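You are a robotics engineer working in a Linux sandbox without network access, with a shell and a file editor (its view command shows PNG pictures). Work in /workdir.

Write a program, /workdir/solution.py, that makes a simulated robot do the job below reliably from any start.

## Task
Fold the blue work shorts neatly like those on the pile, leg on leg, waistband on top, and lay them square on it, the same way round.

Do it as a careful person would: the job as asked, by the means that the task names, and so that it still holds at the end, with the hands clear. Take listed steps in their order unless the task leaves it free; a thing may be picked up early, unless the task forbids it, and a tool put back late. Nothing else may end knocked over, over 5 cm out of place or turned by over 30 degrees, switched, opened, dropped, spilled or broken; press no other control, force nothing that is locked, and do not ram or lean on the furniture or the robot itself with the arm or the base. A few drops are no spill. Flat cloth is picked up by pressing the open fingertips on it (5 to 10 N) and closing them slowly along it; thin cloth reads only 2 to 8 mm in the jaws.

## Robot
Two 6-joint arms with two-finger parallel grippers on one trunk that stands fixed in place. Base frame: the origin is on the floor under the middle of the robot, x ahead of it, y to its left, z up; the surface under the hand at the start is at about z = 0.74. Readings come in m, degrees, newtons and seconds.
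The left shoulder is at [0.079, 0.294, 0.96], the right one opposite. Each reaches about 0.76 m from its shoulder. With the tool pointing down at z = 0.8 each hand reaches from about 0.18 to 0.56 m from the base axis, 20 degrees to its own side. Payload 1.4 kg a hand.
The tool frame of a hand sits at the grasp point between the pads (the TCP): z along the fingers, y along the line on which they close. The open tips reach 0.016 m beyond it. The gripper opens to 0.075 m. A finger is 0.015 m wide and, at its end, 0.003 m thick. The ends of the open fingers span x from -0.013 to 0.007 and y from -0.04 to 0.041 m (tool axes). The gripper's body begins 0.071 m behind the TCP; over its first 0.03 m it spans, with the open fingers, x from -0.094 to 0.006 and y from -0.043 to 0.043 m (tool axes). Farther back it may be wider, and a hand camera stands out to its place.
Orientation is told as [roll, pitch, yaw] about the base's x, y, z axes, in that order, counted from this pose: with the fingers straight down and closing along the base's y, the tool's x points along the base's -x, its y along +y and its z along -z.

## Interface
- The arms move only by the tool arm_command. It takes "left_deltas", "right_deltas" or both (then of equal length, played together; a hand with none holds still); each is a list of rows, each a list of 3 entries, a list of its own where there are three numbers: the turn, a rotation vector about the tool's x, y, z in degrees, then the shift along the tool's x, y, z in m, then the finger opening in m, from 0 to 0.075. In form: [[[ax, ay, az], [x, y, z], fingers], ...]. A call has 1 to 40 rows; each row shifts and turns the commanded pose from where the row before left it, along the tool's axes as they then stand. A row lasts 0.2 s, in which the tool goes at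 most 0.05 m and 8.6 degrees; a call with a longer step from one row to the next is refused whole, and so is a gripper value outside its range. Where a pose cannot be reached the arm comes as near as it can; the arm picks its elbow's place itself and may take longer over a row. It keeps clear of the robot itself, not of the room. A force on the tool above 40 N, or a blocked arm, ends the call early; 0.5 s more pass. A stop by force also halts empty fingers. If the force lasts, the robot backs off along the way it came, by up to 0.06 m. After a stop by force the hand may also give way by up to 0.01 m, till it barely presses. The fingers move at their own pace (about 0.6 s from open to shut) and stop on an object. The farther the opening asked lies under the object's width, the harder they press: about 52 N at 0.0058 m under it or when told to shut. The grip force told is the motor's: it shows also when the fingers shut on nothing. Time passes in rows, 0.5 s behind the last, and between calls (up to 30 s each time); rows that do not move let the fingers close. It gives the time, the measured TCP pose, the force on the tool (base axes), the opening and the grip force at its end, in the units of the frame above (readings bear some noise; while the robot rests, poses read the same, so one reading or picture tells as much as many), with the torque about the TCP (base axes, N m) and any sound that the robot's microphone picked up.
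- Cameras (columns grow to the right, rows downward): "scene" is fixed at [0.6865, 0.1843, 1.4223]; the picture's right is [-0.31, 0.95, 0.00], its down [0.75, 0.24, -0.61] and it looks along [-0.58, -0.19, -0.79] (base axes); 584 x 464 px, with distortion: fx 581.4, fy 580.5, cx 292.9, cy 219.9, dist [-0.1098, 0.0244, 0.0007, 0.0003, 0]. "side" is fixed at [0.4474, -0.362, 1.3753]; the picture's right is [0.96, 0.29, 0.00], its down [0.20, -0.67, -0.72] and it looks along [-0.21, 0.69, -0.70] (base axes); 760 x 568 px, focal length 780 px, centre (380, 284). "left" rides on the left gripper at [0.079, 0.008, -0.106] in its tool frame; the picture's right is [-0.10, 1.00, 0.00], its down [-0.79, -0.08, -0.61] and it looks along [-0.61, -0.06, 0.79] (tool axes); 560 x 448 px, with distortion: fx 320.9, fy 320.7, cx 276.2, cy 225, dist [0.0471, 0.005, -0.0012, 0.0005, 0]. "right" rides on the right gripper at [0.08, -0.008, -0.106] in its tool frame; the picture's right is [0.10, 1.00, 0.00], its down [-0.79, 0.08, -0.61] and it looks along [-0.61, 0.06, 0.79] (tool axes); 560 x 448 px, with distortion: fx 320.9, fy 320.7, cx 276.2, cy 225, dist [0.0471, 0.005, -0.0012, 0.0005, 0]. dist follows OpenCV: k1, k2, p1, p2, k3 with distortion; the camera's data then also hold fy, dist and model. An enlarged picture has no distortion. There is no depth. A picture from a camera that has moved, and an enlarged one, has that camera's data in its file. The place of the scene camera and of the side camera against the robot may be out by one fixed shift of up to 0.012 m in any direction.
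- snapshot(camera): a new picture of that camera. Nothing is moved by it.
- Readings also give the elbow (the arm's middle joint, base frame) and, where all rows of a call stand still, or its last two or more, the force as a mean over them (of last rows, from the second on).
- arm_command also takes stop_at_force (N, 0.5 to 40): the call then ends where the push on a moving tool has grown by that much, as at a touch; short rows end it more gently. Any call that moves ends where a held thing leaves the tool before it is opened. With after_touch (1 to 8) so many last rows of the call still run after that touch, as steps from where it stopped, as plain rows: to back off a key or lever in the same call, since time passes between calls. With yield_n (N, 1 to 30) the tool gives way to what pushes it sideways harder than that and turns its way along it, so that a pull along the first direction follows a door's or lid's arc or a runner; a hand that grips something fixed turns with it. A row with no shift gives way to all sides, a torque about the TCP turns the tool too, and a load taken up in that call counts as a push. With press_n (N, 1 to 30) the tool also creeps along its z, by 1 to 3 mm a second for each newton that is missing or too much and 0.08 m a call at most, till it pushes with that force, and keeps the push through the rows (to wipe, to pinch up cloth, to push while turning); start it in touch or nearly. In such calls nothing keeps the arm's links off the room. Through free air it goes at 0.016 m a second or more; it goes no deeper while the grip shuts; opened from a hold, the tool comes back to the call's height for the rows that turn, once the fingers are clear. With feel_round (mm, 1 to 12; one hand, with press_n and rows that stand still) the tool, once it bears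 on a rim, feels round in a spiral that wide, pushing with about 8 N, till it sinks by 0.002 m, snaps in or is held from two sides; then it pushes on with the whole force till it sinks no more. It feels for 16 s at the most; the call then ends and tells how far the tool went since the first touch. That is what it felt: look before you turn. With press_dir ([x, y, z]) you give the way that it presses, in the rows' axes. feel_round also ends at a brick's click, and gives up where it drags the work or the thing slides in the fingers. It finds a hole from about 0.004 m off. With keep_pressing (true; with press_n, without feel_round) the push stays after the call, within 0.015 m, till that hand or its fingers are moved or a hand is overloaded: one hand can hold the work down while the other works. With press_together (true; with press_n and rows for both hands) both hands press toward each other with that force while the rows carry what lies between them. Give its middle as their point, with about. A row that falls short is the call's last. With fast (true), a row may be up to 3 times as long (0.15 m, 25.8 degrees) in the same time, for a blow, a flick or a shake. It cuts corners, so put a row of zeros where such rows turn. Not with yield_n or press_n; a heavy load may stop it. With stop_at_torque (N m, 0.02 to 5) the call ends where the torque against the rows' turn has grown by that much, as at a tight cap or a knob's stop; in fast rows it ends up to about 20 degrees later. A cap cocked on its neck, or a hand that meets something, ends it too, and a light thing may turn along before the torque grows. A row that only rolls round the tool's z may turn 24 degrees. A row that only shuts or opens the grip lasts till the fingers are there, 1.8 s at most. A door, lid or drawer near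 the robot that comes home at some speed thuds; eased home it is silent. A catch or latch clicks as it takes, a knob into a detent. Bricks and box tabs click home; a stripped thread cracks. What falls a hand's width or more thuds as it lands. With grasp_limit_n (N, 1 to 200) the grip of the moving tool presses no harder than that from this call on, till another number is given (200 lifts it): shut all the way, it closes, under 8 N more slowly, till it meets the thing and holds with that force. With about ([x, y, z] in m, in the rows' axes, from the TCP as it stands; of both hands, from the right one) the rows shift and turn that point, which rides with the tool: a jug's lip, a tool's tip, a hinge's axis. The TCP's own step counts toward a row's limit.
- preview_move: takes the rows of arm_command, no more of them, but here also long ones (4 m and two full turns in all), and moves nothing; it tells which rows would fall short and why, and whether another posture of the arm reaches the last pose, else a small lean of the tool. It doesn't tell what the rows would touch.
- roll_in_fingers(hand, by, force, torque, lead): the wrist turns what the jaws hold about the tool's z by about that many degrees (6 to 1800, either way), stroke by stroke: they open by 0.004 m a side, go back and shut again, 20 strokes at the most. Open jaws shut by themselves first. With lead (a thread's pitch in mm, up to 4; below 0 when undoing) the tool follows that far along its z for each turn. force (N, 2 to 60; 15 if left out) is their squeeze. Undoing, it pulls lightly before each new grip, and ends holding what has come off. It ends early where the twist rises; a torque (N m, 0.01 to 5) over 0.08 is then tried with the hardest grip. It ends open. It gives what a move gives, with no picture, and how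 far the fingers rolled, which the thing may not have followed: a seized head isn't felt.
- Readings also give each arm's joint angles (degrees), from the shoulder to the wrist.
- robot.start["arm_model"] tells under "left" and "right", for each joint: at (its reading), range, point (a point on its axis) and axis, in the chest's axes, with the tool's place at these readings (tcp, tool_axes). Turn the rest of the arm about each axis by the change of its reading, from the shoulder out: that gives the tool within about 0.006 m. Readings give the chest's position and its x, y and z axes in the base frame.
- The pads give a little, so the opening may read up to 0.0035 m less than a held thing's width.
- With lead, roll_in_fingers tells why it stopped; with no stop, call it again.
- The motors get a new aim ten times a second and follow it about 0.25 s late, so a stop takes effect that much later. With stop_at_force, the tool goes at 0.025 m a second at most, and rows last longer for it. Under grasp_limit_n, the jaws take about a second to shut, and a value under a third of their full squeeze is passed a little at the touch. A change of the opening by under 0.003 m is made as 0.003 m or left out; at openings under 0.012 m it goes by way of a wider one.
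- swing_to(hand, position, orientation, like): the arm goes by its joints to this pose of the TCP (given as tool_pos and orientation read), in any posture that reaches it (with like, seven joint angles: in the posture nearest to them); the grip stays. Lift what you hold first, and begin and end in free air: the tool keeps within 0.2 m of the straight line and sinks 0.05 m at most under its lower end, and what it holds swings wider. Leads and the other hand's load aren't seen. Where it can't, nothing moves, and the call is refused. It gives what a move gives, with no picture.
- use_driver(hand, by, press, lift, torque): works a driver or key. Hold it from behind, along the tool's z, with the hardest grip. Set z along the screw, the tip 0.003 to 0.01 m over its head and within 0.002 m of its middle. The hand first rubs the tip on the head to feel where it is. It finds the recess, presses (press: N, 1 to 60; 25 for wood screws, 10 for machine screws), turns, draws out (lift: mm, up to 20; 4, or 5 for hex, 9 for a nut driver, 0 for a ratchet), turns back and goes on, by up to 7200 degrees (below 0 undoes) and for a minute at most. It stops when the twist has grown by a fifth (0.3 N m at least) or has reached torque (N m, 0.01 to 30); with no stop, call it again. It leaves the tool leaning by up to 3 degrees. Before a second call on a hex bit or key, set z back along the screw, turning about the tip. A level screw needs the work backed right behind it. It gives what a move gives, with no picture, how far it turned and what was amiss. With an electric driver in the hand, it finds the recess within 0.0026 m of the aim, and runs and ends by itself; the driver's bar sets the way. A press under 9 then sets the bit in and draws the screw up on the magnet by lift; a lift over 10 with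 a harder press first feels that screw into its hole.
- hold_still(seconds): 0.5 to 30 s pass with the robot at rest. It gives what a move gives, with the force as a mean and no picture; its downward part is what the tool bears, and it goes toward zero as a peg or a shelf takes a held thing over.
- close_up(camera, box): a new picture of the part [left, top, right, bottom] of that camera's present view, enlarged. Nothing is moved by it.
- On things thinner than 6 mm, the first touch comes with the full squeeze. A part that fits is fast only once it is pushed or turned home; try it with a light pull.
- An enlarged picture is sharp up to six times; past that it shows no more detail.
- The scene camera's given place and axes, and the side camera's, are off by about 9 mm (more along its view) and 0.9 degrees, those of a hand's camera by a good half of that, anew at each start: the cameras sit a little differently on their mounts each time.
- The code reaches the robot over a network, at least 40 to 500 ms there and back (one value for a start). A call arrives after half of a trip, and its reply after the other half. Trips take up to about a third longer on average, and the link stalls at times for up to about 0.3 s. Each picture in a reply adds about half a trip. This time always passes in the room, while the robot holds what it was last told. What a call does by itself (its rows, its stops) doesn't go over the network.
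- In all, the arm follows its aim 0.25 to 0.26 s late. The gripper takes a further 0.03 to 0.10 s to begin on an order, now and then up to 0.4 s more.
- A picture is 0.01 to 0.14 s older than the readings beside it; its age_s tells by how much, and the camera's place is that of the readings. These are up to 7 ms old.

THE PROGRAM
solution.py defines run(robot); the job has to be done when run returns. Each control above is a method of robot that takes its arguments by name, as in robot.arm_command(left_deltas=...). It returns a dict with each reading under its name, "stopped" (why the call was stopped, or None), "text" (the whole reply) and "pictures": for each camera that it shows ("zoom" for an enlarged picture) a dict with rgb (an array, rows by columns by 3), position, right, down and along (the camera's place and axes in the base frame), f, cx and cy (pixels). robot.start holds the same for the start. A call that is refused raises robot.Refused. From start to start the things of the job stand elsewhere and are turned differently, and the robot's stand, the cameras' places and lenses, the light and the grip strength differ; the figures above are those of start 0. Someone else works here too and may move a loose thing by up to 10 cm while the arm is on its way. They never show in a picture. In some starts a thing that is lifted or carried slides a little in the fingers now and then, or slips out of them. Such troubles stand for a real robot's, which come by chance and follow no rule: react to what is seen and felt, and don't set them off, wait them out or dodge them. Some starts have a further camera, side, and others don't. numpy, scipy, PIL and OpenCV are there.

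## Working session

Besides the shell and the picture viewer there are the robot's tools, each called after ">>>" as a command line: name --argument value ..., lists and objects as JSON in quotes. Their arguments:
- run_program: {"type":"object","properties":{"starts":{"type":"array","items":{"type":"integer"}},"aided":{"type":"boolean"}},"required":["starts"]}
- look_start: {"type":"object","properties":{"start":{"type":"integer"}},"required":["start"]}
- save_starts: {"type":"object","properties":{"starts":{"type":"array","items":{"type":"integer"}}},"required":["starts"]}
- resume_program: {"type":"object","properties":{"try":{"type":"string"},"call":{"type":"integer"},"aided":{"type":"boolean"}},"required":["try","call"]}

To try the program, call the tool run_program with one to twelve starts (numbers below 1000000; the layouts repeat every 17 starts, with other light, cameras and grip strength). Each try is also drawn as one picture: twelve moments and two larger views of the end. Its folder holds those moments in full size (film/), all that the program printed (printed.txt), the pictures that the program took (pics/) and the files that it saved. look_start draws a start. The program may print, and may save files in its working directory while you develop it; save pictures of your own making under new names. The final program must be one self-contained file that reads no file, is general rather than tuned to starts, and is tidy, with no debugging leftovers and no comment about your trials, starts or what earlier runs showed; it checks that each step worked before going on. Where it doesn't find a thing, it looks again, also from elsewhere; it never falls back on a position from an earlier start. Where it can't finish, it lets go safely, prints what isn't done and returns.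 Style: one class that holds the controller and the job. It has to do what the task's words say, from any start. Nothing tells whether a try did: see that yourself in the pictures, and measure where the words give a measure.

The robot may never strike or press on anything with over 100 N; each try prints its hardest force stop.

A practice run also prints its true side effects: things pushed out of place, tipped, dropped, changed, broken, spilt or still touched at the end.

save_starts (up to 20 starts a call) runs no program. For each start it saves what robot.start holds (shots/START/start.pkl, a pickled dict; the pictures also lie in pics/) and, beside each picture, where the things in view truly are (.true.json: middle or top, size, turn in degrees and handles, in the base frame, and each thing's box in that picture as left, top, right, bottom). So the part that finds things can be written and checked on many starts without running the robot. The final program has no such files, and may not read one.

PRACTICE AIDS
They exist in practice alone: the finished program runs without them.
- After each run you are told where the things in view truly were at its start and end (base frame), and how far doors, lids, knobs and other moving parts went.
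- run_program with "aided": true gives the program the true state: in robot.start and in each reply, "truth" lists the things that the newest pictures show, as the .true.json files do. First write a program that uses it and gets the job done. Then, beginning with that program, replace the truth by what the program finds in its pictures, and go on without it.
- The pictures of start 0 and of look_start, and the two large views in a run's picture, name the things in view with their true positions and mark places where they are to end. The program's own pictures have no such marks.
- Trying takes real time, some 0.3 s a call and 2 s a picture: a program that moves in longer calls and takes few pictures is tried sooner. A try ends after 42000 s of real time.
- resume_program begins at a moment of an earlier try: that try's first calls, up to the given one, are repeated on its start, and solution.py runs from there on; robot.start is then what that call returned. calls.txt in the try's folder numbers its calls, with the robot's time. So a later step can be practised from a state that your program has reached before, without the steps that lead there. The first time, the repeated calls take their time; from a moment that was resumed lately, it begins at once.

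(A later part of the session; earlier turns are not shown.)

```bash
cd /workdir; ls; ls dev; wc -l src/*; cat dev/build.py; cat dev/dry.sh; cat dev/v6.py
```

```text
dev
pics
runs
shots
solution.py
src
start0
tmp
tools_mont.py
build.py
bump.py
calib_an.py
cam.py
col.py
col2.py
core.py
crop.py
ctl.py
ctl2.py
dry.sh
e1.py
e2.py
e20.py
e21.py
e22.py
e23.py
e3.py
e4.py
e5.py
e6.py
e7.py
e8.py
ed.py
fake.py
fake2.py
fake3.py
fin.py
fitc.py
fitc2.py
fitc3.py
hem.py
hem2.py
kin.py
kin2.py
laydat.py
lib0.py
lib1.py
lp.py
masks.py
mk.py
mont.py
obl.py
oh.py
orth.py
plans.py
plans2.py
resurvey.py
spy.py
src_015
src_016
src_017
src_019
src_023
src_024
src_025
stage.py
starts.py
top.py
towdat.py
v1.py
v2.py
v3.py
v4.py
v5.py
v6.py
vis1.py
vis2.py
  392 src/a_geometry.py
  304 src/b_control.py
  394 src/c_job.py
 1090 total
import pickle,numpy as np,glob
def fp(st): return tuple(float(x) for x in np.round(st['pictures']['scene']['position'],4))+(round(float(st['pictures']['scene']['rgb'].mean()),1),)
def source(): return ''.join(open(f).read() for f in sorted(glob.glob('/workdir/src/*.py')))
def build(V={},watch=(),extra=''):
    VARS={fp(pickle.load(open(f'/workdir/shots/{n}/start.pkl','rb'))):v for n,v in V.items()}
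    open('/workdir/solution.py','w').write(source()+open('/workdir/dev/spy.py').read()+extra+f'VARS={VARS}\nWATCH={list(watch)}\n')
def final(): open('/workdir/solution.py','w').write(source())
cd /workdir; (OMP_NUM_THREADS=1 python3 dev/fake3.py ${1:-0 2 4 6 8 10 12 14 16} > tmp/o1 2>&1 & OMP_NUM_THREADS=1 python3 dev/fake3.py ${2:-1 3 5 7 9 11 13 15} > tmp/o2 2>&1; wait; cat tmp/o1 tmp/o2 | grep -v "None$" | sed 's/tip err.*//' | cut -c1-150 | tr '\n' ' ' | sed 's/ \([0-9]* cpu\)/\n\1/g;s/  */ /g'; echo)
import sys;sys.path.insert(0,'dev');from build import *
V={k:{} for k in (222,238,234,200,250,252,244,214,253,203,206,221)}
print({k:k%17 for k in V})
extra='''
def after(c, spy):
    for spot in ([0.025,-0.035],[0.02,-0.08]):
        c.pat(place(c.pile,spot));c.look_at_pile();c.look('right');spy.say('    after',spy.packet())
'''
build(V,[],extra)
```

```bash
cd /workdir; cat src/c_job.py
```

```text
    def find(self, outline, pose, part=None, heights=(TABLE, TABLE), least_seen=0.3):
        """Where a thing lies now. If it isn't near pose, look for it from other places."""
        views = self.look()
        found = fit(views, outline, pose, heights, part)
        for states in SURVEY[::-1]:
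            if found.seen > least_seen and found.bare < 0.12:
                return found.pose
            free = [hand for hand in BOTH if not self.holds(hand)]
            self.travel(self.plan_hands(free, states, [1, 1, 1, 0.2, 0.2, 0.2]), free, height=0.9)
            views = views[-4:] + self.look()
            guess = search(views, outline, heights[1], pose[2] + np.arange(-30, 31, 5))
            found = max((fit(views, outline, start, heights, part) for start in (pose, guess)),
                        key=lambda result: result.seen - 2 * result.bare)
        raise RuntimeError("the shorts or the pile don't lie as they should")

    def look_at(self, hands, spots, yaws):
        """Take the hands' cameras to where they look down on these spots."""
        wanted = self.now()
        for hand, spot, yaw in zip(hands, spots, yaws):
            wanted[hand] = [*spot, 1.0, yaw, 0, -18]
        goal = self.plan_hands(hands, wanted, [0.6, 0.6, 1.5, 0.1, 0.2, 0.15])
        self.travel(goal, hands, OPEN, 0.87)

    def study(self, camera, views):
        """Learn a camera's colours and mount from its views; gives those worth keeping."""
        self.gains[camera] = white_balance(views)
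        views = [read_view(view, self.gains[camera]) for view in views]
        if camera in FIXED:
            return [max(views, key=lambda view: view.cloth.sum())]
        hand = HANDS.index(camera)
        self.mount[hand] = self.mount_shift(views)
        for view in views:
            view.centre = view.centre + view.tool @ self.mount[hand]
        return views

    def survey(self):
        """Find the shorts and the pile, and measure the errors of arms and cameras by them."""
        for _ in range(3):
            self.bias[:], self.mount[:], shots, views = 0, 0, [], []
            for states in SURVEY:
                self.travel(states, opening=OPEN, height=0.9)
                shots.append(self.snap(self.cameras))
            for camera, own in zip(self.cameras, zip(*shots)):
                views += self.study(camera, own)
            guess = search(views, SPREAD, TABLE, np.arange(-30, 31, 5))
            found = fit(views, SPREAD, guess, doubt=(0.08, 10), learn=True)
            if found.seen > 0.7 and found.bare < 0.1:
                self.bias = found.errors
                views = [nudged(view, view.errors @ self.bias) for view in views]
                self.pile = self.find_pile(views, found.pose)
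                return found.pose
        raise RuntimeError("no spread shorts were found")

    def find_pile(self, views, shorts):
        beside = place(shorts, SPREAD)[:, 1].min()
        guess = search(views, FOLDED, PILE_TOP, np.arange(-20, 21, 5), beside)
        return fit(views, FOLDED, guess, PILE_EDGES).pose

    # Taking hold.

    def aim(self, hand, pose, spot, yaw, opening, finger, lean=25):
        """The states for a pinch whose finger that stays put is as near to spot as it can be."""
        states = self.now()
        states[hand, 3] = pose[2] + yaw
        for _ in range(2):
            middle = place(pose, spot) - finger * opening / 2 * unit(states[hand, 3] + 90)
            states[hand] = [*middle, TABLE, pose[2] + yaw, 0, lean]
            states = self.plan_hands([hand], states, [8, 8, 300, 0.3, 100, 0.15], 0.035)
        return states

    def finger_spot(self, hand, states, pose, opening, finger):
        return local(pose, states[hand, :2] + finger * opening / 2 * unit(states[hand, 3] + 90))

    def take(self, hand, pose, part, spot, yaw, opening):
        """Pinch up the spread shorts with the right finger at spot; gives the spot it holds."""
        for attempt in range(4):
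            states = self.aim(hand, pose, spot, yaw, opening, -1)
            states[hand, 2] += 0.05
            self.travel(states, [hand], opening, 0.83)
            found = fit(self.look(), SPREAD, pose, part=part, doubt=(0.01, 2))
            if found.bare < 0.15:
                self.touch(hand, self.aim(hand, found.pose, spot, yaw, opening, -1), 7 + attempt)
                held = self.finger_spot(hand, self.now(), found.pose, opening, -1)
                if self.gather(hand, 7 + attempt, -1):
                    return held
                self.play([self.now()], [hand], opening=opening)
                opening = min(opening + 0.01, OPEN)
            self.rise([hand], 0.12)
            pose = self.find(SPREAD, pose, part)
        raise RuntimeError("the " + HANDS[hand] + " hand gets no hold of the shorts")

    def draw_near(self, pose):
        """Slide shorts that lie far off toward the robot, until the left hand reaches the waist."""
        for _ in range(3):
            excess = np.linalg.norm(place(pose, WAIST) - SHOULDERS[LEFT, :2]) - 0.608
            if excess < 0.018:
                return pose
            self.slide(RIGHT, self.aim(RIGHT, pose, [0.065, 0.085], 60, 0, 0), [-excess, 0])
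            self.travel(SURVEY[-1], [RIGHT], OPEN, 0.88)
            pose = self.find(SPREAD, pose - [0.8 * excess, 0, 0])
        raise RuntimeError("the shorts can't be drawn into reach")

    def take_hem(self, pose):
        """The right hand takes the left leg's outer corner, after sliding it into reach."""
        def corner(points):
            return (points[:, 0] < 0.12) & (points[:, 1] > 0.22)

        spot, yaw, opening = np.array([0.065, 0.297]), 72, 0.06
        for _ in range(3):
            states = self.aim(RIGHT, pose, spot, yaw, opening, -1)
            short = spot[1] - self.finger_spot(RIGHT, states, pose, opening, -1)[1]
            if short < 0.015:
                break
            shift = (short + 0.03) * unit(pose[2] - 78)
            self.slide(RIGHT, states, shift)
            pose = self.find(SPREAD, pose + np.r_[0.8 * shift, 0], corner)
        return self.take(RIGHT, pose, corner, spot, yaw, opening)

    def take_waist(self, pose, hem):
        """The right hand makes room, and the left one takes the waist's edge."""
        def waist(points):
            return (points[:, 0] > 0.3) & (points[:, 1] > -0.05)

        wanted = self.now()
        wanted[LEFT] = [*place(pose, WAIST), TABLE, pose[2] - 15, 0, 30]
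        wanted[RIGHT, :3] = *place(pose, [hem[0] + 0.005, 0.21]), TABLE + 0.05
        goal = self.plan([wanted], [[8, 8, 300, 0.3, 100, 0.3], [3, 0.8, 3, 0.1, 0.2, 0.1]],
                         headroom=0.035)[0]
        self.rise([RIGHT], 0.02)
        self.play([goal], [RIGHT], 0.025)
        self.keep_hold([RIGHT])
        return self.take(LEFT, pose, waist, WAIST, -20, 0.045)

    def keep_hold(self, hands):
        if not all(self.holds(hand) for hand in hands):
            raise Upset("the cloth has slipped out of the fingers")

    # The first fold.

    def arc(self, base, held, start, short):
        """The path on which the hands take the held edge over to the other side of base."""
        share = np.linspace(0, 1, len(ARC))
        wanted = np.zeros((len(ARC), 2, 6))
        short = np.clip(1.4 * share - 0.1, 0, 1)[:, None, None] * short
        for hand, (along, across) in enumerate(held):
            spots = np.c_[along + 0 * share, across * ARC[:, 0]] + short[:, hand]
            wanted[:, hand, :2] = place(base, spots)
            wanted[:, hand, 2] = TABLE + across * ARC[:, 1] - short[:, hand, 1] * ARC[:, 1]
            wanted[:, hand, 3] = start[hand, 3] + (base[2] - start[hand, 3]) * share
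            wanted[:, hand, 4] = 30 * share
            wanted[:, hand, 5] = start[hand, 5] * (1 - share * (hand == RIGHT))
        weights = np.tile([2, 1.5, 2, 0.12, 0.1, 0.08], (len(ARC), 2, 1))
        weights[-2:] = [8, 8, 8, 0.2, 0.2, 0.08]
        return self.plan(wanted, weights, [1, 1, 1, 0.3, 0.3, 0.3])

    def find_base(self, base, doubt):
        """Where the right half lies while the hands hold up the left one."""
        seam = np.c_[place(base, [[0.48, 0], [0, 0.035]]), [TABLE, TABLE]]
        sheet = np.linspace(*np.linspace(seam, self.now()[:, :3], 7)[1:].swapaxes(0, 1), 12)
        views = [without(view, sheet.reshape(-1, 3)) for view in self.look()]
        return fit(views, SPREAD, base, part=lambda points: points[:, 1] < -0.01, doubt=doubt).pose

    def fold_leg_on_leg(self, pose):
        """Fold the left half over on the right one; gives the pose of the halved shorts."""
        nearest = max(0.2, pose[0] - 0.065)
        pose = self.draw_near(pose)
        hem = self.take_hem(pose)
        # The fold takes up some cloth, and so does a leaning pinch: each hand stops this short.
        short = np.array([[0, 0.013], [-0.012, 0.019 + 0.0006 * self.now()[RIGHT, 5]]])
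        held, start = np.array([self.take_waist(pose, hem), hem]), self.now()

        def stretch(base):
            return np.linalg.norm(place(base, held[LEFT] * [1, -1]) - SHOULDERS[LEFT, :2])

        goal = np.array([nearest, max(pose[1], 0.04 + 0.35 * pose[1]), 0])
        while stretch(goal) > 0.67 and goal[2] < 30:
            goal[2] += 1
        for _ in range(3):
            here, there = self.now(), self.arc(goal, held, start, short)[0]
            between = here + (there - here) * [0.15, 0.15, 0.55, 0.4, 0.4, 0.4]
            weights = np.array([300, 1, 300])[:, None, None] * [1, 1, 1, 0.2, 0.2, 0.2]
            self.play(self.plan([here, between, there], weights, 0.1)[1:], speed=0.03, settle=1)
            self.keep_hold(BOTH)
            base = self.find_base(goal - [0, 0.01, 0.2 * goal[2]], (0.03, 6))
            if stretch(base) < 0.7:
                break
            goal[2] += 6
        self.play(self.arc(base, held, start, short)[1:5], speed=0.03, settle=1)
        self.keep_hold(BOTH)
        base = self.find_base(base, (0.015, 3))
        path = self.arc(base, held, start, short)
        self.rest = path[-1]
        self.play(path[5:], speed=0.025, settle=1)
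        self.let_go(BOTH, 0.05)
        return self.find_halved(base)

    def find_halved(self, pose):
        spots = place(pose, [[0.33, 0.08], [0.05, -0.25]])
        self.look_at(BOTH, spots, [pose[2] - 70, pose[2]])
        return self.find(HALVED, pose, heights=HALVED_EDGES, least_seen=0.6)

    def smooth_edge(self, pose):
        """The left hand holds the cloth down while the right one strokes the top layer outward."""
        held = None
        for hold, start, end, opening in STROKES:
            hands = [RIGHT] if hold == held else BOTH
            if held and hold != held:
                self.rise([LEFT], 0.04)
            spots = place(pose, [hold, start])
            wanted = np.c_[spots, [[TABLE, pose[2] - 80, 0, 30], [TABLE, pose[2] - 90, 0, -10]]]
            weights = [[8, 8, 300, 0.2, 100, 0.2], [8, 2, 300, 0.3, 100, 0.15]]
            states = self.plan_hands(hands, wanted, weights, 0.035)
            self.travel(raised(states, 0.03), hands, opening, 0.8 if held else 0.84)
            for hand in hands:
                self.touch(hand, states, (5, 2)[hand])
            held, stroke = hold, np.array([self.now()] * 5)
            way = place(pose, end) - stroke[0, RIGHT, :2]
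            room = local(self.pile, stroke[0, RIGHT])[1] - 0.04
            way *= min(1, room / -(way @ unit(self.pile[2] + 90)))
            stroke[:, RIGHT, :2] += np.outer([0, 0.05, 0.35, 0.7, 1], way)
            stroke[:, RIGHT, 2] += 0.006
            stroke = self.plan(stroke, [[300] * 6, [8, 2, 300, 0.3, 100, 0.15]], 0.3)
            self.play(stroke, [RIGHT], 0.02)
            self.rise([RIGHT], 0.06)
        self.rise([LEFT], 0.06)
        return self.find_halved(pose)

    # The second fold.

    def take_across(self, pose):
        """Pinch up both layers at both ends of the second fold; gives the spots held."""
        for attempt in range(3):
            spots = place(pose, [[CROSS, -0.028], [CROSS, 0.022 - half_width(CROSS)]])
            wanted = np.c_[spots, [[TABLE + 0.003, pose[2] - 90, 0, lean] for lean in (35, 0)]]
            states = self.plan([wanted], [20, 20, 300, 1, 100, 0.2], headroom=0.035)[0]
            self.travel(raised(states, 0.04), opening=OPEN)
            if fit(self.look(), HALVED, pose, HALVED_EDGES, doubt=(0.005, 1)).bare < 0.15:
                for hand in BOTH:
                    self.touch(hand, states, 7 + attempt)
                held = local(pose, self.now())
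                if all(self.gather(hand, 7 + attempt) for hand in (RIGHT, LEFT)):
                    return held
                self.play([self.now()], opening=OPEN, settle=1)
                self.rise(BOTH)
            pose = self.find_halved(pose)
        raise RuntimeError("the hands get no hold of the halved shorts")

    def lay_states(self, pose, slant, held):
        """The states along LAY for a pair that is to lie at pose, drawn taut on the way.

        It is laid on a slant, its left edge first, which keeps the left hand within its reach.
        """
        slant = slant * LAY[:, 2]
        wanted = np.zeros((len(LAY), 2, 6))
        for hand, across in enumerate(held[:, 1]):
            hanging = LAY[:, 0] * unit(slant)[0] + (held[LEFT, 1] - across) * unit(slant)[1]
            spots = ((hanging - 0.045) * unit(slant)).T + np.outer(LAY[:, 1], [1, 0])
            spots[:, 1] += across - 0.003
            wanted[:, hand, :2] = place(pose, spots)
            wanted[:, hand, 2] = PILE_TOP + hanging
            wanted[:, hand, 3] = pose[2] - 90 + slant
            wanted[:, hand, 4] = np.linspace(0, 35, len(LAY))
            wanted[:, hand, 5] = (35, 0)[hand] + slant
        return wanted

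    def landing(self, held):
        """The pose nearest to the pile's, and the least slant, within the left hand's reach."""
        for tow in np.arange(0, 0.25, 0.01):
            pose = self.pile + np.r_[tow * unit(self.pile[2] + 61), 0]
            for slant in range(8, 44, 2):
                tips = self.lay_states(pose, slant, held)[:, LEFT, :3]
                if np.linalg.norm(tips - SHOULDERS[LEFT], axis=1).max() < REACH:
                    return pose, slant
        raise RuntimeError("the pile lies out of reach")

    def carry_path(self, lay, held):
        """Up from the table, over the pile, and down toward the robot, with the fold kept taut."""
        span = np.linalg.norm(held[LEFT] - held[RIGHT])

        def taut(states):
            line = states[..., RIGHT, :3] - states[..., LEFT, :3]
            slack = np.linalg.norm(line, axis=-1, keepdims=True) - span
            twist = states[..., 3] - heading(line)[..., None]
            return np.concatenate([3000 * slack, [0.2, 0.5] * twist], -1)

        start = self.now()
        up = start + (lay[0] - start) * np.array([0, 0, 0.03, 0.12, 0.3, 0.55, 0.8])[:, None, None]
        up[..., 2] += np.array([0, 0.05, 0.13, 0.19, 0.22, 0.15, 0.07])[:, None]
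        wanted = np.r_[up[1:], lay]
        weights = np.tile([0.4, 0.4, 3, 0, 0.12, 0.15], (len(wanted), 2, 1))
        weights[0, :, :3], weights[-len(lay):, :, :3] = 3, 10
        path = self.plan(wanted, weights, [1.5, 1.5, 3, 0.5, 0.5, 0.5], taut)
        return path[:len(up)], path[len(up):]

    def look_at_pile(self):
        self.look_at([RIGHT], [place(self.pile, [0.13, -0.06])], [self.pile[2] - 90])

    def fold_onto_pile(self, pose):
        """Lift the halved shorts by the second fold, and lay them on the pile legs first."""
        self.look_at_pile()
        self.pile = self.find(FOLDED, self.pile, heights=PILE_EDGES)
        held = self.take_across(pose)
        if fit(self.look(), FOLDED, self.pile, PILE_EDGES, doubt=(0.003, 0.5)).bare > 0.25:
            raise Upset("the pile has been moved")
        pose, slant = self.landing(held)
        carry, lay = self.carry_path(self.lay_states(pose, slant, held), held)
        for part in (carry[:2], carry[2:]):
            self.play(part, speed=0.035, settle=3)
            self.keep_hold(BOTH)
        self.make_good(carry[-1])
        self.rest = lay[-1]
        self.play(lay[:3], speed=0.016)
        self.play(lay[3:], speed=0.016, settle=1)
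        self.make_good(lay[-1])
        self.let_go([LEFT])
        self.tow(local(self.pile, pose))
        pinch = self.now()[RIGHT, :2]
        self.let_go([RIGHT])
        self.travel(self.plan_hands([LEFT], SURVEY[-1], 1), [LEFT], OPEN, 0.88)
        self.pat(pinch)

    def tow(self, offset):
        """The right hand draws the pair the rest of the way, across first to keep it square."""
        if offset[1] < 0.001:
            return
        # The cloth trails a little behind the hand.
        way = offset + min(0.007, 0.4 * offset[1])
        path = np.array([self.now()] * 2)
        path[:, RIGHT, :2] -= place([0, 0, self.pile[2]], [[0, way[1]], way])
        path = self.plan(path, [[300] * 6, [10, 10, 10, 0.2, 0.2, 0.2]])
        self.rest = path[-1]
        self.play(path, [RIGHT], 0.015, settle=1)
        self.make_good(path[-1], [RIGHT])

    def over_pile(self, spot, yaw):
        """The states in which the right fingertips are on the pair at spot."""
        wanted = [*spot, PILE_TOP + 0.012, self.pile[2] + yaw, 0, 0]
        return self.plan_hands([RIGHT], wanted, [8, 8, 300, 0.3, 100, 0.3])

    def pat(self, spot):
        """Press down what a pinch has left standing."""
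        states = self.over_pile(spot, -90)
        self.travel(raised(states, 0.04), [RIGHT], 0.015)
        self.touch(RIGHT, states, 6)
        self.rise([RIGHT], 0.08)

    def square_up(self):
        """See how far the pair sticks out over the pile, and slide its waistband into line."""
        for attempt in range(3):
            self.look_at_pile()
            beyond = overhang(self.look("right")[0], self.pile)
            if not beyond[1] > 0.014 or attempt == 2:
                break
            states = self.over_pile(place(self.pile, [0.235, -0.11]), 0)
            self.slide(RIGHT, states, min(1.5 * beyond[1], 0.04) * unit(self.pile[2] - 90), 3)
        if np.any(beyond > 0.025):
            raise RuntimeError(f"the shorts stick out {np.nanmax(beyond):.3f} m over the pile")

    # The job.

    def persist(self, fold, pose, find_again):
        """Make a fold. If that is upset, put the cloth back, find it and begin again."""
        for _ in range(2):
            try:
                return fold(pose)
            except Upset:
                self.put_down()
                pose = find_again(pose)
        return fold(pose)

    def give_up(self):
        try:
            self.put_down()
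        except (RuntimeError, self.robot.Refused):
            still = [[[0, 0, 0], [0, 0, 0], OPEN]]
            self.robot.arm_command(left_deltas=still, right_deltas=still)

    def run(self):
        task = "finding the shorts"
        try:
            pose = self.survey()
            task = "folding them leg on leg"
            pose = self.persist(self.fold_leg_on_leg, pose, lambda near: self.find(SPREAD, near))
            pose = self.smooth_edge(pose)
            task = "folding them across and laying them square on the pile"
            self.persist(self.fold_onto_pile, pose, self.find_halved)
            self.square_up()
        except (RuntimeError, ValueError, self.robot.Refused) as trouble:
            print(f"Not done, from this step on: {task} ({trouble}).")
            self.give_up()


def run(robot):
    ShortsFolder(robot).run()
```

```bash
cd /workdir; cat src/a_geometry.py
```

```text
"""Fold the work shorts leg on leg, then across, and lay them square on the pile.

A hand's state is [x, y, z of the fingertips, yaw, lean across the jaws, lean along them].
A pose on the table is [x, y, heading]. Lengths are in m, angles in degrees.
"""
from types import SimpleNamespace

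import cv2
import numpy as np
from scipy.linalg import block_diag
from scipy.optimize import least_squares
from scipy.spatial import cKDTree
from scipy.spatial.transform import Rotation as Rot

HANDS = ("left", "right")
LEFT, RIGHT = 0, 1
BOTH = (LEFT, RIGHT)
FIXED = ("scene", "side")
OPEN = 0.075
REACH = 0.772  # of the fingertips from the shoulder
TABLE = 0.742  # top of one layer of cloth on the table
PILE_TOP = 0.772
# Heights at which a camera sees a thing's outline: on the near side, and on the far side.
HALVED_EDGES = (0.743, 0.748)
PILE_EDGES = (0.744, 0.767)
CLOTH_TINT = np.array([-0.217, -0.037, 0.253])  # its log red, green and blue in white light

# Outlines, clockwise: along from the hems to the waistband, and to the left of the centre seam.
HALF = np.array([
    [0.19, 0], [0.186, 0.009], [0.168, 0.017], [0, 0.0355], [0, 0.317], [0.168, 0.303],
    [0.19, 0.288], [0.225, 0.286], [0.265, 0.277], [0.325, 0.259], [0.365, 0.243],
    [0.405, 0.223], [0.443, 0.199], [0.48, 0.199], [0.48, 0]])
SPREAD = np.r_[HALF, HALF[-2:0:-1] * [1, -1]]
HALVED = HALF[::-1] * [1, -1]
CROSS = 0.211  # where the second fold runs
WAIST = np.array([0.43, 0.172])  # where the left hand takes the waist's edge
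# A folded pair, from the corner where its two folds meet.
FOLDED = np.array([
    [0, 0], [0.278, 0], [0.278, -0.199], [0.241, -0.199], [0.202, -0.224], [0.202, -0.317],
    [0.034, -0.303], [0.012, -0.288], [0, -0.287]])

# States of both hands from which the table is first looked at.
SURVEY = np.array([
    [[0.31, 0.28, 0.93, 34, -27, -15], [0.34, -0.27, 1.04, 100, -28, 5]],
    [[0.28, 0.02, 0.96, 45, -19, 6], [0.37, -0.44, 0.93, 49, 14, 34]],
    [[0.30, 0.02, 0.92, -94, 19, 0], [0.30, -0.42, 1.0, -60, 0, 12]],
    [[0.32, 0.45, 0.95, -32, -12, 20], [0.32, 0.0, 0.93, -48, 15, 10]],
    [[0.43, 0.37, 1.0, -78, 8, 24], [0.37, -0.38, 0.98, 49, 10, 30]]])
# The way of a held edge over the centre seam: across and up, in shares of its distance from it.
ARC = np.array([[0.62, 0.62], [0.35, 0.86], [0.03, 1], [-0.17, 0.88], [-0.45, 0.66],
                [-0.74, 0.43], [-0.92, 0.23], [-0.99, 0.07]])
# Smoothing strokes on the halved shorts: where the other hand holds, from, to, and jaw opening.
STROKES = (([0.22, -0.035], [0.33, -0.125], [0.33, -0.3], OPEN),
           ([0.22, -0.035], [0.2, -0.155], [0.2, -0.33], OPEN),
           ([0.11, -0.09], [0.075, -0.225], [0.02, -0.35], 0.045))
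# The way of the held cross fold down to the pile: the length that still hangs, how far the
# pair has still to be drawn, and the share of the slant at which it is laid.
LAY = np.array([[0.295, 0.068, 1], [0.245, 0.068, 1], [0.19, 0.068, 1], [0.13, 0.068, 1],
                [0.078, 0.062, 0.7], [0.042, 0.058, 0.35], [0.02, 0.055, 0]])

# The robot's shape, as balls [x, y, z, radius] on upper arm, forearm, wrist and hand.
DOWN = np.diag([-1.0, 1.0, -1.0])
TIPS = np.array([-0.003, 0, 0.016])
SHOULDERS = np.array([[0.06, 0.3, 0.96], [0.06, -0.3, 0.96]])
ARM_BALLS = np.array([
    [0, 0, 0.255, 0.055], [-0.007, 0, 0.157, 0.052], [-0.049, 0, 0.03, 0.081],
    [-0.034, 0, 0.125, 0.036], [-0.014, 0, 0.192, 0.037], [0, 0, 0.253, 0.052],
    [-0.066, 0, 0.074, 0.037], [0.025, 0, 0.076, 0.025]])
HAND_BALLS = np.array([
    [-0.045, 0, -0.155, 0.034], [-0.043, 0, -0.198, 0.031], [-0.084, 0.051, -0.062, 0.014],
    [-0.084, -0.051, -0.062, 0.014], [-0.015, 0.035, -0.09, 0.016], [-0.015, -0.035, -0.09, 0.016],
    [0.097, 0, -0.12, 0.008], [0.048, 0, -0.125, 0.01], [0.08, 0, -0.108, 0.02],
    [-0.05, 0, -0.06, 0.015], [0, 0.04, -0.012, 0.01], [0, -0.04, -0.012, 0.01]])
BALLS = np.r_[ARM_BALLS, HAND_BALLS]
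BALL_LINK = np.array([0, 0, 1, 1, 1, 1, 2, 2] + [3] * len(HAND_BALLS))
MARGIN = 0.02

# Spread of the errors that the survey measures.
JOINT_SIGMA = np.radians([0.7, 0.7, 0.7, 3.5, 3.5, 3.5])
SHIFT_SIGMA = 0.005
MOUNT_SIGMA = np.radians(0.6)
FIXED_SIGMA = np.array([0.012, 0.012, 0.012, 0.007, 0.007, 0.007])
UNKNOWNS = 36  # twelve for each arm and six for each fixed camera


class Upset(RuntimeError):
    """Something has slipped or been moved, so that a fold has to be begun again."""


def unit(angle):
    return np.array([np.cos(np.radians(angle)), np.sin(np.radians(angle))])


def heading(vector):
    return np.degrees(np.arctan2(vector[..., 1], vector[..., 0]))


def place(pose, points):
    """Points of a thing that lies at pose, in base coordinates."""
    return np.asarray(points, float) @ [unit(pose[2]), unit(pose[2] + 90)] + pose[:2]


def local(pose, points):
    """The inverse of place."""
    return (np.asarray(points)[..., :2] - pose[:2]) @ np.c_[unit(pose[2]), unit(pose[2] + 90)]


def half_width(along):
    return np.interp(along, *HALF[4:-1].T)


def trace(outline, step=0.004):
    """Evenly spaced points on an outline, and their outward normals."""
    points, normals = [], []
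    for a, b in zip(outline, np.roll(outline, -1, 0)):
        length = np.linalg.norm(b - a)
        n = int(np.ceil(length / step))
        points.append(a + np.outer((np.arange(n) + 0.5) / n, b - a))
        normals.append(np.tile([a[1] - b[1], b[0] - a[0]], (n, 1)) / length)
    return np.concatenate(points), np.concatenate(normals)


def raised(states, height):
    return states + height * np.array([0, 0, 1, 0, 0, 0])


def rotation(vectors):
    return Rot.from_rotvec(vectors.reshape(-1, 3)).as_matrix().reshape(vectors.shape + (3,))


def tool_axes(states):
    angles = states[..., 3:].reshape(-1, 3) * [1, 1, -1]
    axes = Rot.from_euler("ZXY", angles, degrees=True).as_matrix() @ DOWN
    return axes.reshape(states.shape[:-1] + (3, 3))


def state_of(tips, axes):
    return np.r_[tips, Rot.from_matrix(axes @ DOWN).as_euler("ZXY", degrees=True) * [1, 1, -1]]


def box_distance(offsets, half_sizes):
    outside = np.abs(offsets) - half_sizes
    return np.linalg.norm(np.maximum(outside, 0), axis=-1) + np.minimum(outside.max(-1), 0)


def linkage(hand, tips, axes):
    """Inverse kinematics: origins and axes of the links, and the room left in each joint."""
    upper, fore, neck = 0.264, 0.2522, 0.074
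    up = np.array([0, 0, 1.0])
    tcp = tips - axes @ TIPS
    wrist = tcp - axes @ [0.0434, 0, 0.1665] - SHOULDERS[hand]
    azimuth = np.arctan2(wrist[..., 1], wrist[..., 0])
    out = np.stack([np.cos(azimuth), np.sin(azimuth), 0 * azimuth], -1)
    side = np.cross(up, out)
    fingers = axes[..., 2]
    pitch = np.arctan2((fingers * out).sum(-1), fingers[..., 2]) % (2 * np.pi)
    far = (wrist * out).sum(-1) - 0.02 - neck * np.sin(pitch)
    high = wrist[..., 2] - neck * np.cos(pitch)
    span = np.hypot(far, high)
    bend = np.arccos(np.clip((span ** 2 - upper ** 2 - fore ** 2) / (2 * upper * fore), -1, 1))
    lift = np.arctan2(far, high) - np.arctan2(fore * np.sin(bend), upper + fore * np.cos(bend))
    origins, frames = [SHOULDERS[hand] + 0.02 * out], []
    for angle, length in ((lift, upper), (lift + bend, fore), (pitch, neck)):
        along = np.sin(angle)[..., None] * out + np.cos(angle)[..., None] * up
        frames.append(np.stack([np.cross(side, along), side, along], -1))
        origins.append(origins[-1] + length * along)
    elbow = np.degrees(bend) + 13.77
    nod = np.degrees(pitch - lift) - elbow
    sway = np.degrees(np.arcsin(np.clip((fingers * side).sum(-1), -1, 1)))
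    roll = heading(np.einsum("...i,...ij->...j", frames[2][..., 0], axes))
    room = np.stack([125 - np.abs(np.degrees(azimuth)), np.degrees(lift) + 70, 170 - elbow,
                     89 - np.abs(nod), 87 - np.abs(sway), 120 - np.abs(roll)], -1)
    return SimpleNamespace(
        origins=np.stack(origins[:3] + [tcp], -2), frames=np.stack(frames + [axes], -3),
        pivots=np.stack([SHOULDERS[hand] + 0 * out] + origins + origins[3:], -2),
        hinges=np.stack([up + 0 * out, side, side, side, frames[2][..., 0], fingers], -2),
        room=np.concatenate([0.003 * room, 0.523 - span[..., None]], -1))


def jacobian(hand, tips, axes):
    """Turn and shift of the fingertips for each radian of each joint."""
    arm = linkage(hand, tips, axes)
    shift = np.cross(arm.hinges, tips[..., None, :] - arm.pivots)
    return np.concatenate([arm.hinges, shift], -1).swapaxes(-1, -2)


def trunk_distance(centres):
    """Distance from the robot's platform and from the feet of its arms."""
    platform = box_distance(centres - [-0.2, 0, 0.834], [0.362, 0.427, 0.04])
    foot = np.abs(centres - [0.06, 0, 0.92]) - [0, 0.3, 0.06]
    foot[..., 2] = np.maximum(foot[..., 2], 0)
    return np.minimum(platform, np.linalg.norm(foot, axis=-1) - 0.065)


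def project(view, points):
    """Pixels at which a camera sees these points; far outside where it can't see them."""
    seen = (points - view.centre) @ view.axes.T
    flat = seen[:, :2] / np.maximum(seen[:, 2:], 1e-3)
    x, y = flat.T
    r2 = x * x + y * y
    k1, k2, p1, p2, k3 = view.distortion
    bent = flat * (1 + r2 * (k1 + r2 * (k2 + r2 * k3)))[:, None]
    bent += np.c_[2 * p1 * x * y + p2 * (r2 + 2 * x * x), p1 * (r2 + 2 * y * y) + 2 * p2 * x * y]
    pixels = bent * np.diag(view.lens)[:2] + view.lens[:2, 2]
    pixels[(seen[:, 2] < 0.01) | (r2 > 2.5)] = -1e4
    return pixels


def rays_at(view, pixels):
    """Directions, in the camera's axes, of these pixels."""
    if not len(pixels):
        return np.zeros((0, 3))
    flat = cv2.undistortPoints(pixels.reshape(-1, 1, 2), view.lens, view.distortion)[:, 0]
    return np.c_[flat, np.ones(len(flat))]


def look_up(mask, pixels):
    column, row = np.round(pixels).astype(int).T
    inside = (column >= 0) & (row >= 0) & (column < mask.shape[1]) & (row < mask.shape[0])
    return inside & mask[np.clip(row, 0, mask.shape[0] - 1), np.clip(column, 0, mask.shape[1] - 1)]


def make_view(picture):
    """A picture with its camera."""
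    return SimpleNamespace(
        image=cv2.GaussianBlur(picture["rgb"].astype(np.float32), (0, 0), 0.9),
        lens=np.array([[picture["f"], 0, picture["cx"]],
                       [0, picture.get("fy", picture["f"]), picture["cy"]], [0, 0, 1.0]]),
        distortion=np.array(picture.get("dist", np.zeros(5)), float),
        axes=np.array([picture["right"], picture["down"], picture["along"]]),
        centre=np.array(picture["position"], float))


def white_balance(views):
    """Gains that take out a camera's colour cast, judged by the blue cloth in its views."""
    tints = []
    for view in views:
        colours = view.image[::2, ::2].reshape(-1, 3)
        colours = np.log(colours[np.abs(colours.max(1) - 143) < 107] + 4)
        order = np.argsort(colours[:, 0] - colours[:, 2])
        if len(order) > 5000:
            bluest = colours[order[len(order) // 25:len(order) // 7]]
            tints.append(np.median(bluest - bluest.mean(1, keepdims=True), axis=0))
    tints.sort(key=lambda tint: tint[2] - tint[0])
    return np.exp(CLOTH_TINT - tints[-2]) if len(tints) > 1 else np.ones(3)


def read_view(view, gains):
    """Add to a view where it shows blue cloth and bare table, and the edges between them."""
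    red, green, blue = np.moveaxis(view.image * gains, 2, 0)
    glare = view.image[..., 0] > 230
    blueness = np.where(glare, -0.2, (blue - red) / (blue + red + 10))
    view.cloth = (blueness > 0.085) & (green < 0.93 * blue)
    view.wood = (blueness < -0.1) & (red > green) & ~glare
    if view.wood.any():
        view.wood &= red > 0.42 * np.percentile(red[view.wood], 70)
    view.wood |= glare & (blue < 0.85 * red)
    solid = (blueness > 0) & (cv2.dilate(view.cloth.astype(np.uint8), np.ones((5, 5))) > 0)
    solid = cv2.morphologyEx(solid.astype(np.uint8), cv2.MORPH_OPEN, np.ones((3, 3)))
    rim = solid > cv2.erode(solid, cv2.getStructuringElement(cv2.MORPH_CROSS, (3, 3)))
    slope_y, slope_x = np.gradient(cv2.GaussianBlur(solid.astype(np.float32), (0, 0), 2.5))
    normals = -np.c_[slope_x[rim], slope_y[rim]]
    normals /= np.linalg.norm(normals, axis=1, keepdims=True) + 1e-9
    pixels = np.argwhere(rim)[:, ::-1] + 0.5 * normals
    clean = np.any([look_up(view.wood | glare, pixels + far * normals) for far in (4, 7)], axis=0)
    clean &= look_up(view.cloth, pixels - 5 * normals)
    pixels, normals = pixels[clean][::3], normals[clean][::3]
    view.edges = rays_at(view, pixels)
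    view.beside = rays_at(view, pixels + np.c_[normals[:, 1], -normals[:, 0]])
    return view


def votes_at(views, points):
    """1 where the views show these points on cloth, -1 on bare table, 0 where they can't tell."""
    votes = np.zeros(len(points), np.float32)
    for view in views:
        pixels = project(view, points)
        votes += look_up(view.cloth, pixels).astype(int) - look_up(view.wood, pixels)
    return np.sign(votes)


def nudged(view, error):
    """The view with its camera turned about its pivot by error[:3] and shifted by error[3:]."""
    turn = rotation(error[:3])
    centre = view.pivot + turn @ (view.centre - view.pivot) + error[3:]
    changes = dict(axes=view.axes @ turn.T, centre=centre, pivot=view.pivot + error[3:])
    return SimpleNamespace(**{**vars(view), **changes})


def on_level(view, rays, height):
    """Where rays meet a level, and how deep in the view that is."""
    rays = rays @ view.axes
    depth = (height - view.centre[2]) / np.minimum(rays[:, 2], -0.05)
    return view.centre[:2] + rays[:, :2] * depth[:, None], depth


def search(views, outline, height, headings, leftmost=0.7):
    """The pose at which an outline best covers cloth that has bare table around it."""
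    cell = 0.008
    xs, ys = np.arange(0, 1, cell), np.arange(-1.1, leftmost + 0.08, cell)
    grid = np.stack(np.meshgrid(xs, ys, [height], indexing="ij"), -1).reshape(-1, 3)
    votes = votes_at(views, grid).reshape(len(xs), len(ys))
    found = []
    for angle in headings:
        corners = place([0, 0, angle], outline)
        origin = corners.min(0) - 5 * cell
        corners = np.round((corners - origin) / cell).astype(np.int32)
        shape = cv2.fillPoly(np.zeros(corners.max(0) + 6, np.float32), [corners[:, ::-1]], 1)
        shape = 3 * shape - 2 * cv2.dilate(shape, np.ones((9, 9)))
        scores = cv2.matchTemplate(votes, shape, cv2.TM_CCORR)
        i, j = np.unravel_index(scores.argmax(), scores.shape)
        found.append((scores[i, j], xs[i] - origin[0], ys[j] - origin[1], angle))
    return np.array(max(found)[1:])


def fit(views, outline, pose, heights=(TABLE, TABLE), part=None, doubt=(0.05, 10), learn=False):
    """Match an outline, or a part of it, with the edges in the views.

    heights are those of the edges that face a camera and of those that face away. With learn,
    the errors of arms and cameras are found too. The result has the pose, these errors, the
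    share of the outline that was seen, and the share that lies on bare table instead of cloth.
    """
    points, normals = trace(outline)
    if part is not None:
        keep = part(points)
        points, normals = points[keep], normals[keep]
    tree = cKDTree(np.c_[points, 0.06 * normals])
    spread = np.array([doubt[0], doubt[0], doubt[1]])
    shared = 3 + UNKNOWNS * learn
    x = np.zeros(shared + 6 * len(views))
    steps = np.r_[1e-4, 1e-4, 0.01, np.full(6, 1e-4)]

    def lay(view, rays, height, change):
        ground, depth = on_level(nudged(view, change[3:]), rays, height)
        return local(pose + change[:3], ground), depth

    gates = np.array([0.06, 0.04, 0.025, 0.015, 0.01, 0.007])
    for gate in np.repeat(gates[gates <= max(1.3 * doubt[0], 0.025)], 2):
        hessian, gradient, matched, settled = np.eye(len(x)), x.copy(), [np.ones((1, 2))], []
        for i, view in enumerate(views):
            basis = np.zeros((9, len(x)))
            basis[:3, :3] = np.diag(spread)
            basis[3:, 3:shared] = view.errors[:, :shared - 3]
            basis[3:, shared + 6 * i:shared + 6 * i + 6] = np.diag(view.noise)
            change = basis @ x
            settled.append(nudged(view, change[3:]))
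            edges, depth = lay(view, view.edges, heights[0], change)
            tangent = lay(view, view.beside, heights[0], change)[0] - edges
            outward = tangent[:, ::-1] * [1, -1]
            outward /= np.linalg.norm(outward, axis=1, keepdims=True) + 1e-12
            sight = edges - local(pose + change[:3], view.centre)
            height = np.where((outward * sight).sum(1) < 0, *heights)
            edges = lay(view, view.edges, height, change)[0]
            near = tree.query(np.c_[edges, 0.06 * outward])[1]
            good = np.linalg.norm(edges - points[near], axis=1) < gate + 0.002
            good &= ((outward * normals[near]).sum(1) > 0.5) & (depth < 1.2)
            near, depth = near[good], depth[good]
            laid = [lay(view, view.edges[good], height[good], change + step)[0]
                    for step in np.r_[[np.zeros(9)], np.diag(steps)]]
            gaps = ((np.array(laid) - points[near]) * normals[near]).sum(-1)
            slope = (gaps[1:] - gaps[0]).T / steps @ basis
            weight = 150 * depth / view.lens[0, 0] / (0.0015 + 0.003 * depth) ** 2
            weight /= 1 + (3 * gaps[0] / gate) ** 2
            hessian += slope.T @ (slope * weight[:, None])
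            gradient += slope.T @ (weight * gaps[0])
            matched.append(edges[good])
        x -= np.linalg.solve(hessian, gradient)
    pose = pose + spread * x[:3]
    seen = (cKDTree(np.concatenate(matched)).query(points)[0] < 0.008).mean()
    inner = np.c_[place(pose, points - 0.023 * normals), np.full(len(points), heights[1])]
    bare = (votes_at(settled, inner) < 0).mean()
    return SimpleNamespace(pose=pose, errors=x[3:shared], seen=seen, bare=bare)


def without(view, points):
    """The view without the edges whose rays pass near these points."""
    rays = view.edges @ view.axes
    rays /= np.linalg.norm(rays, axis=1, keepdims=True)
    passing = np.linalg.norm(np.cross(rays[:, None], points - view.centre), axis=-1)
    keep = passing.min(1, initial=1) > 0.045
    view.edges, view.beside = view.edges[keep], view.beside[keep]
    return view


def overhang(view, pose):
    """How far cloth sticks out beyond a folded pair at pose: far, left, near and right."""
    edges = local(pose, on_level(view, view.edges, PILE_TOP + 0.008)[0])
    beyond = np.c_[edges - FOLDED.max(0), FOLDED.min(0) - edges]
    beyond = np.sort(beyond[beyond.max(1) < 0.12], axis=0)
    return beyond[-4] if len(beyond) > 30 else np.full(4, np.nan)
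```

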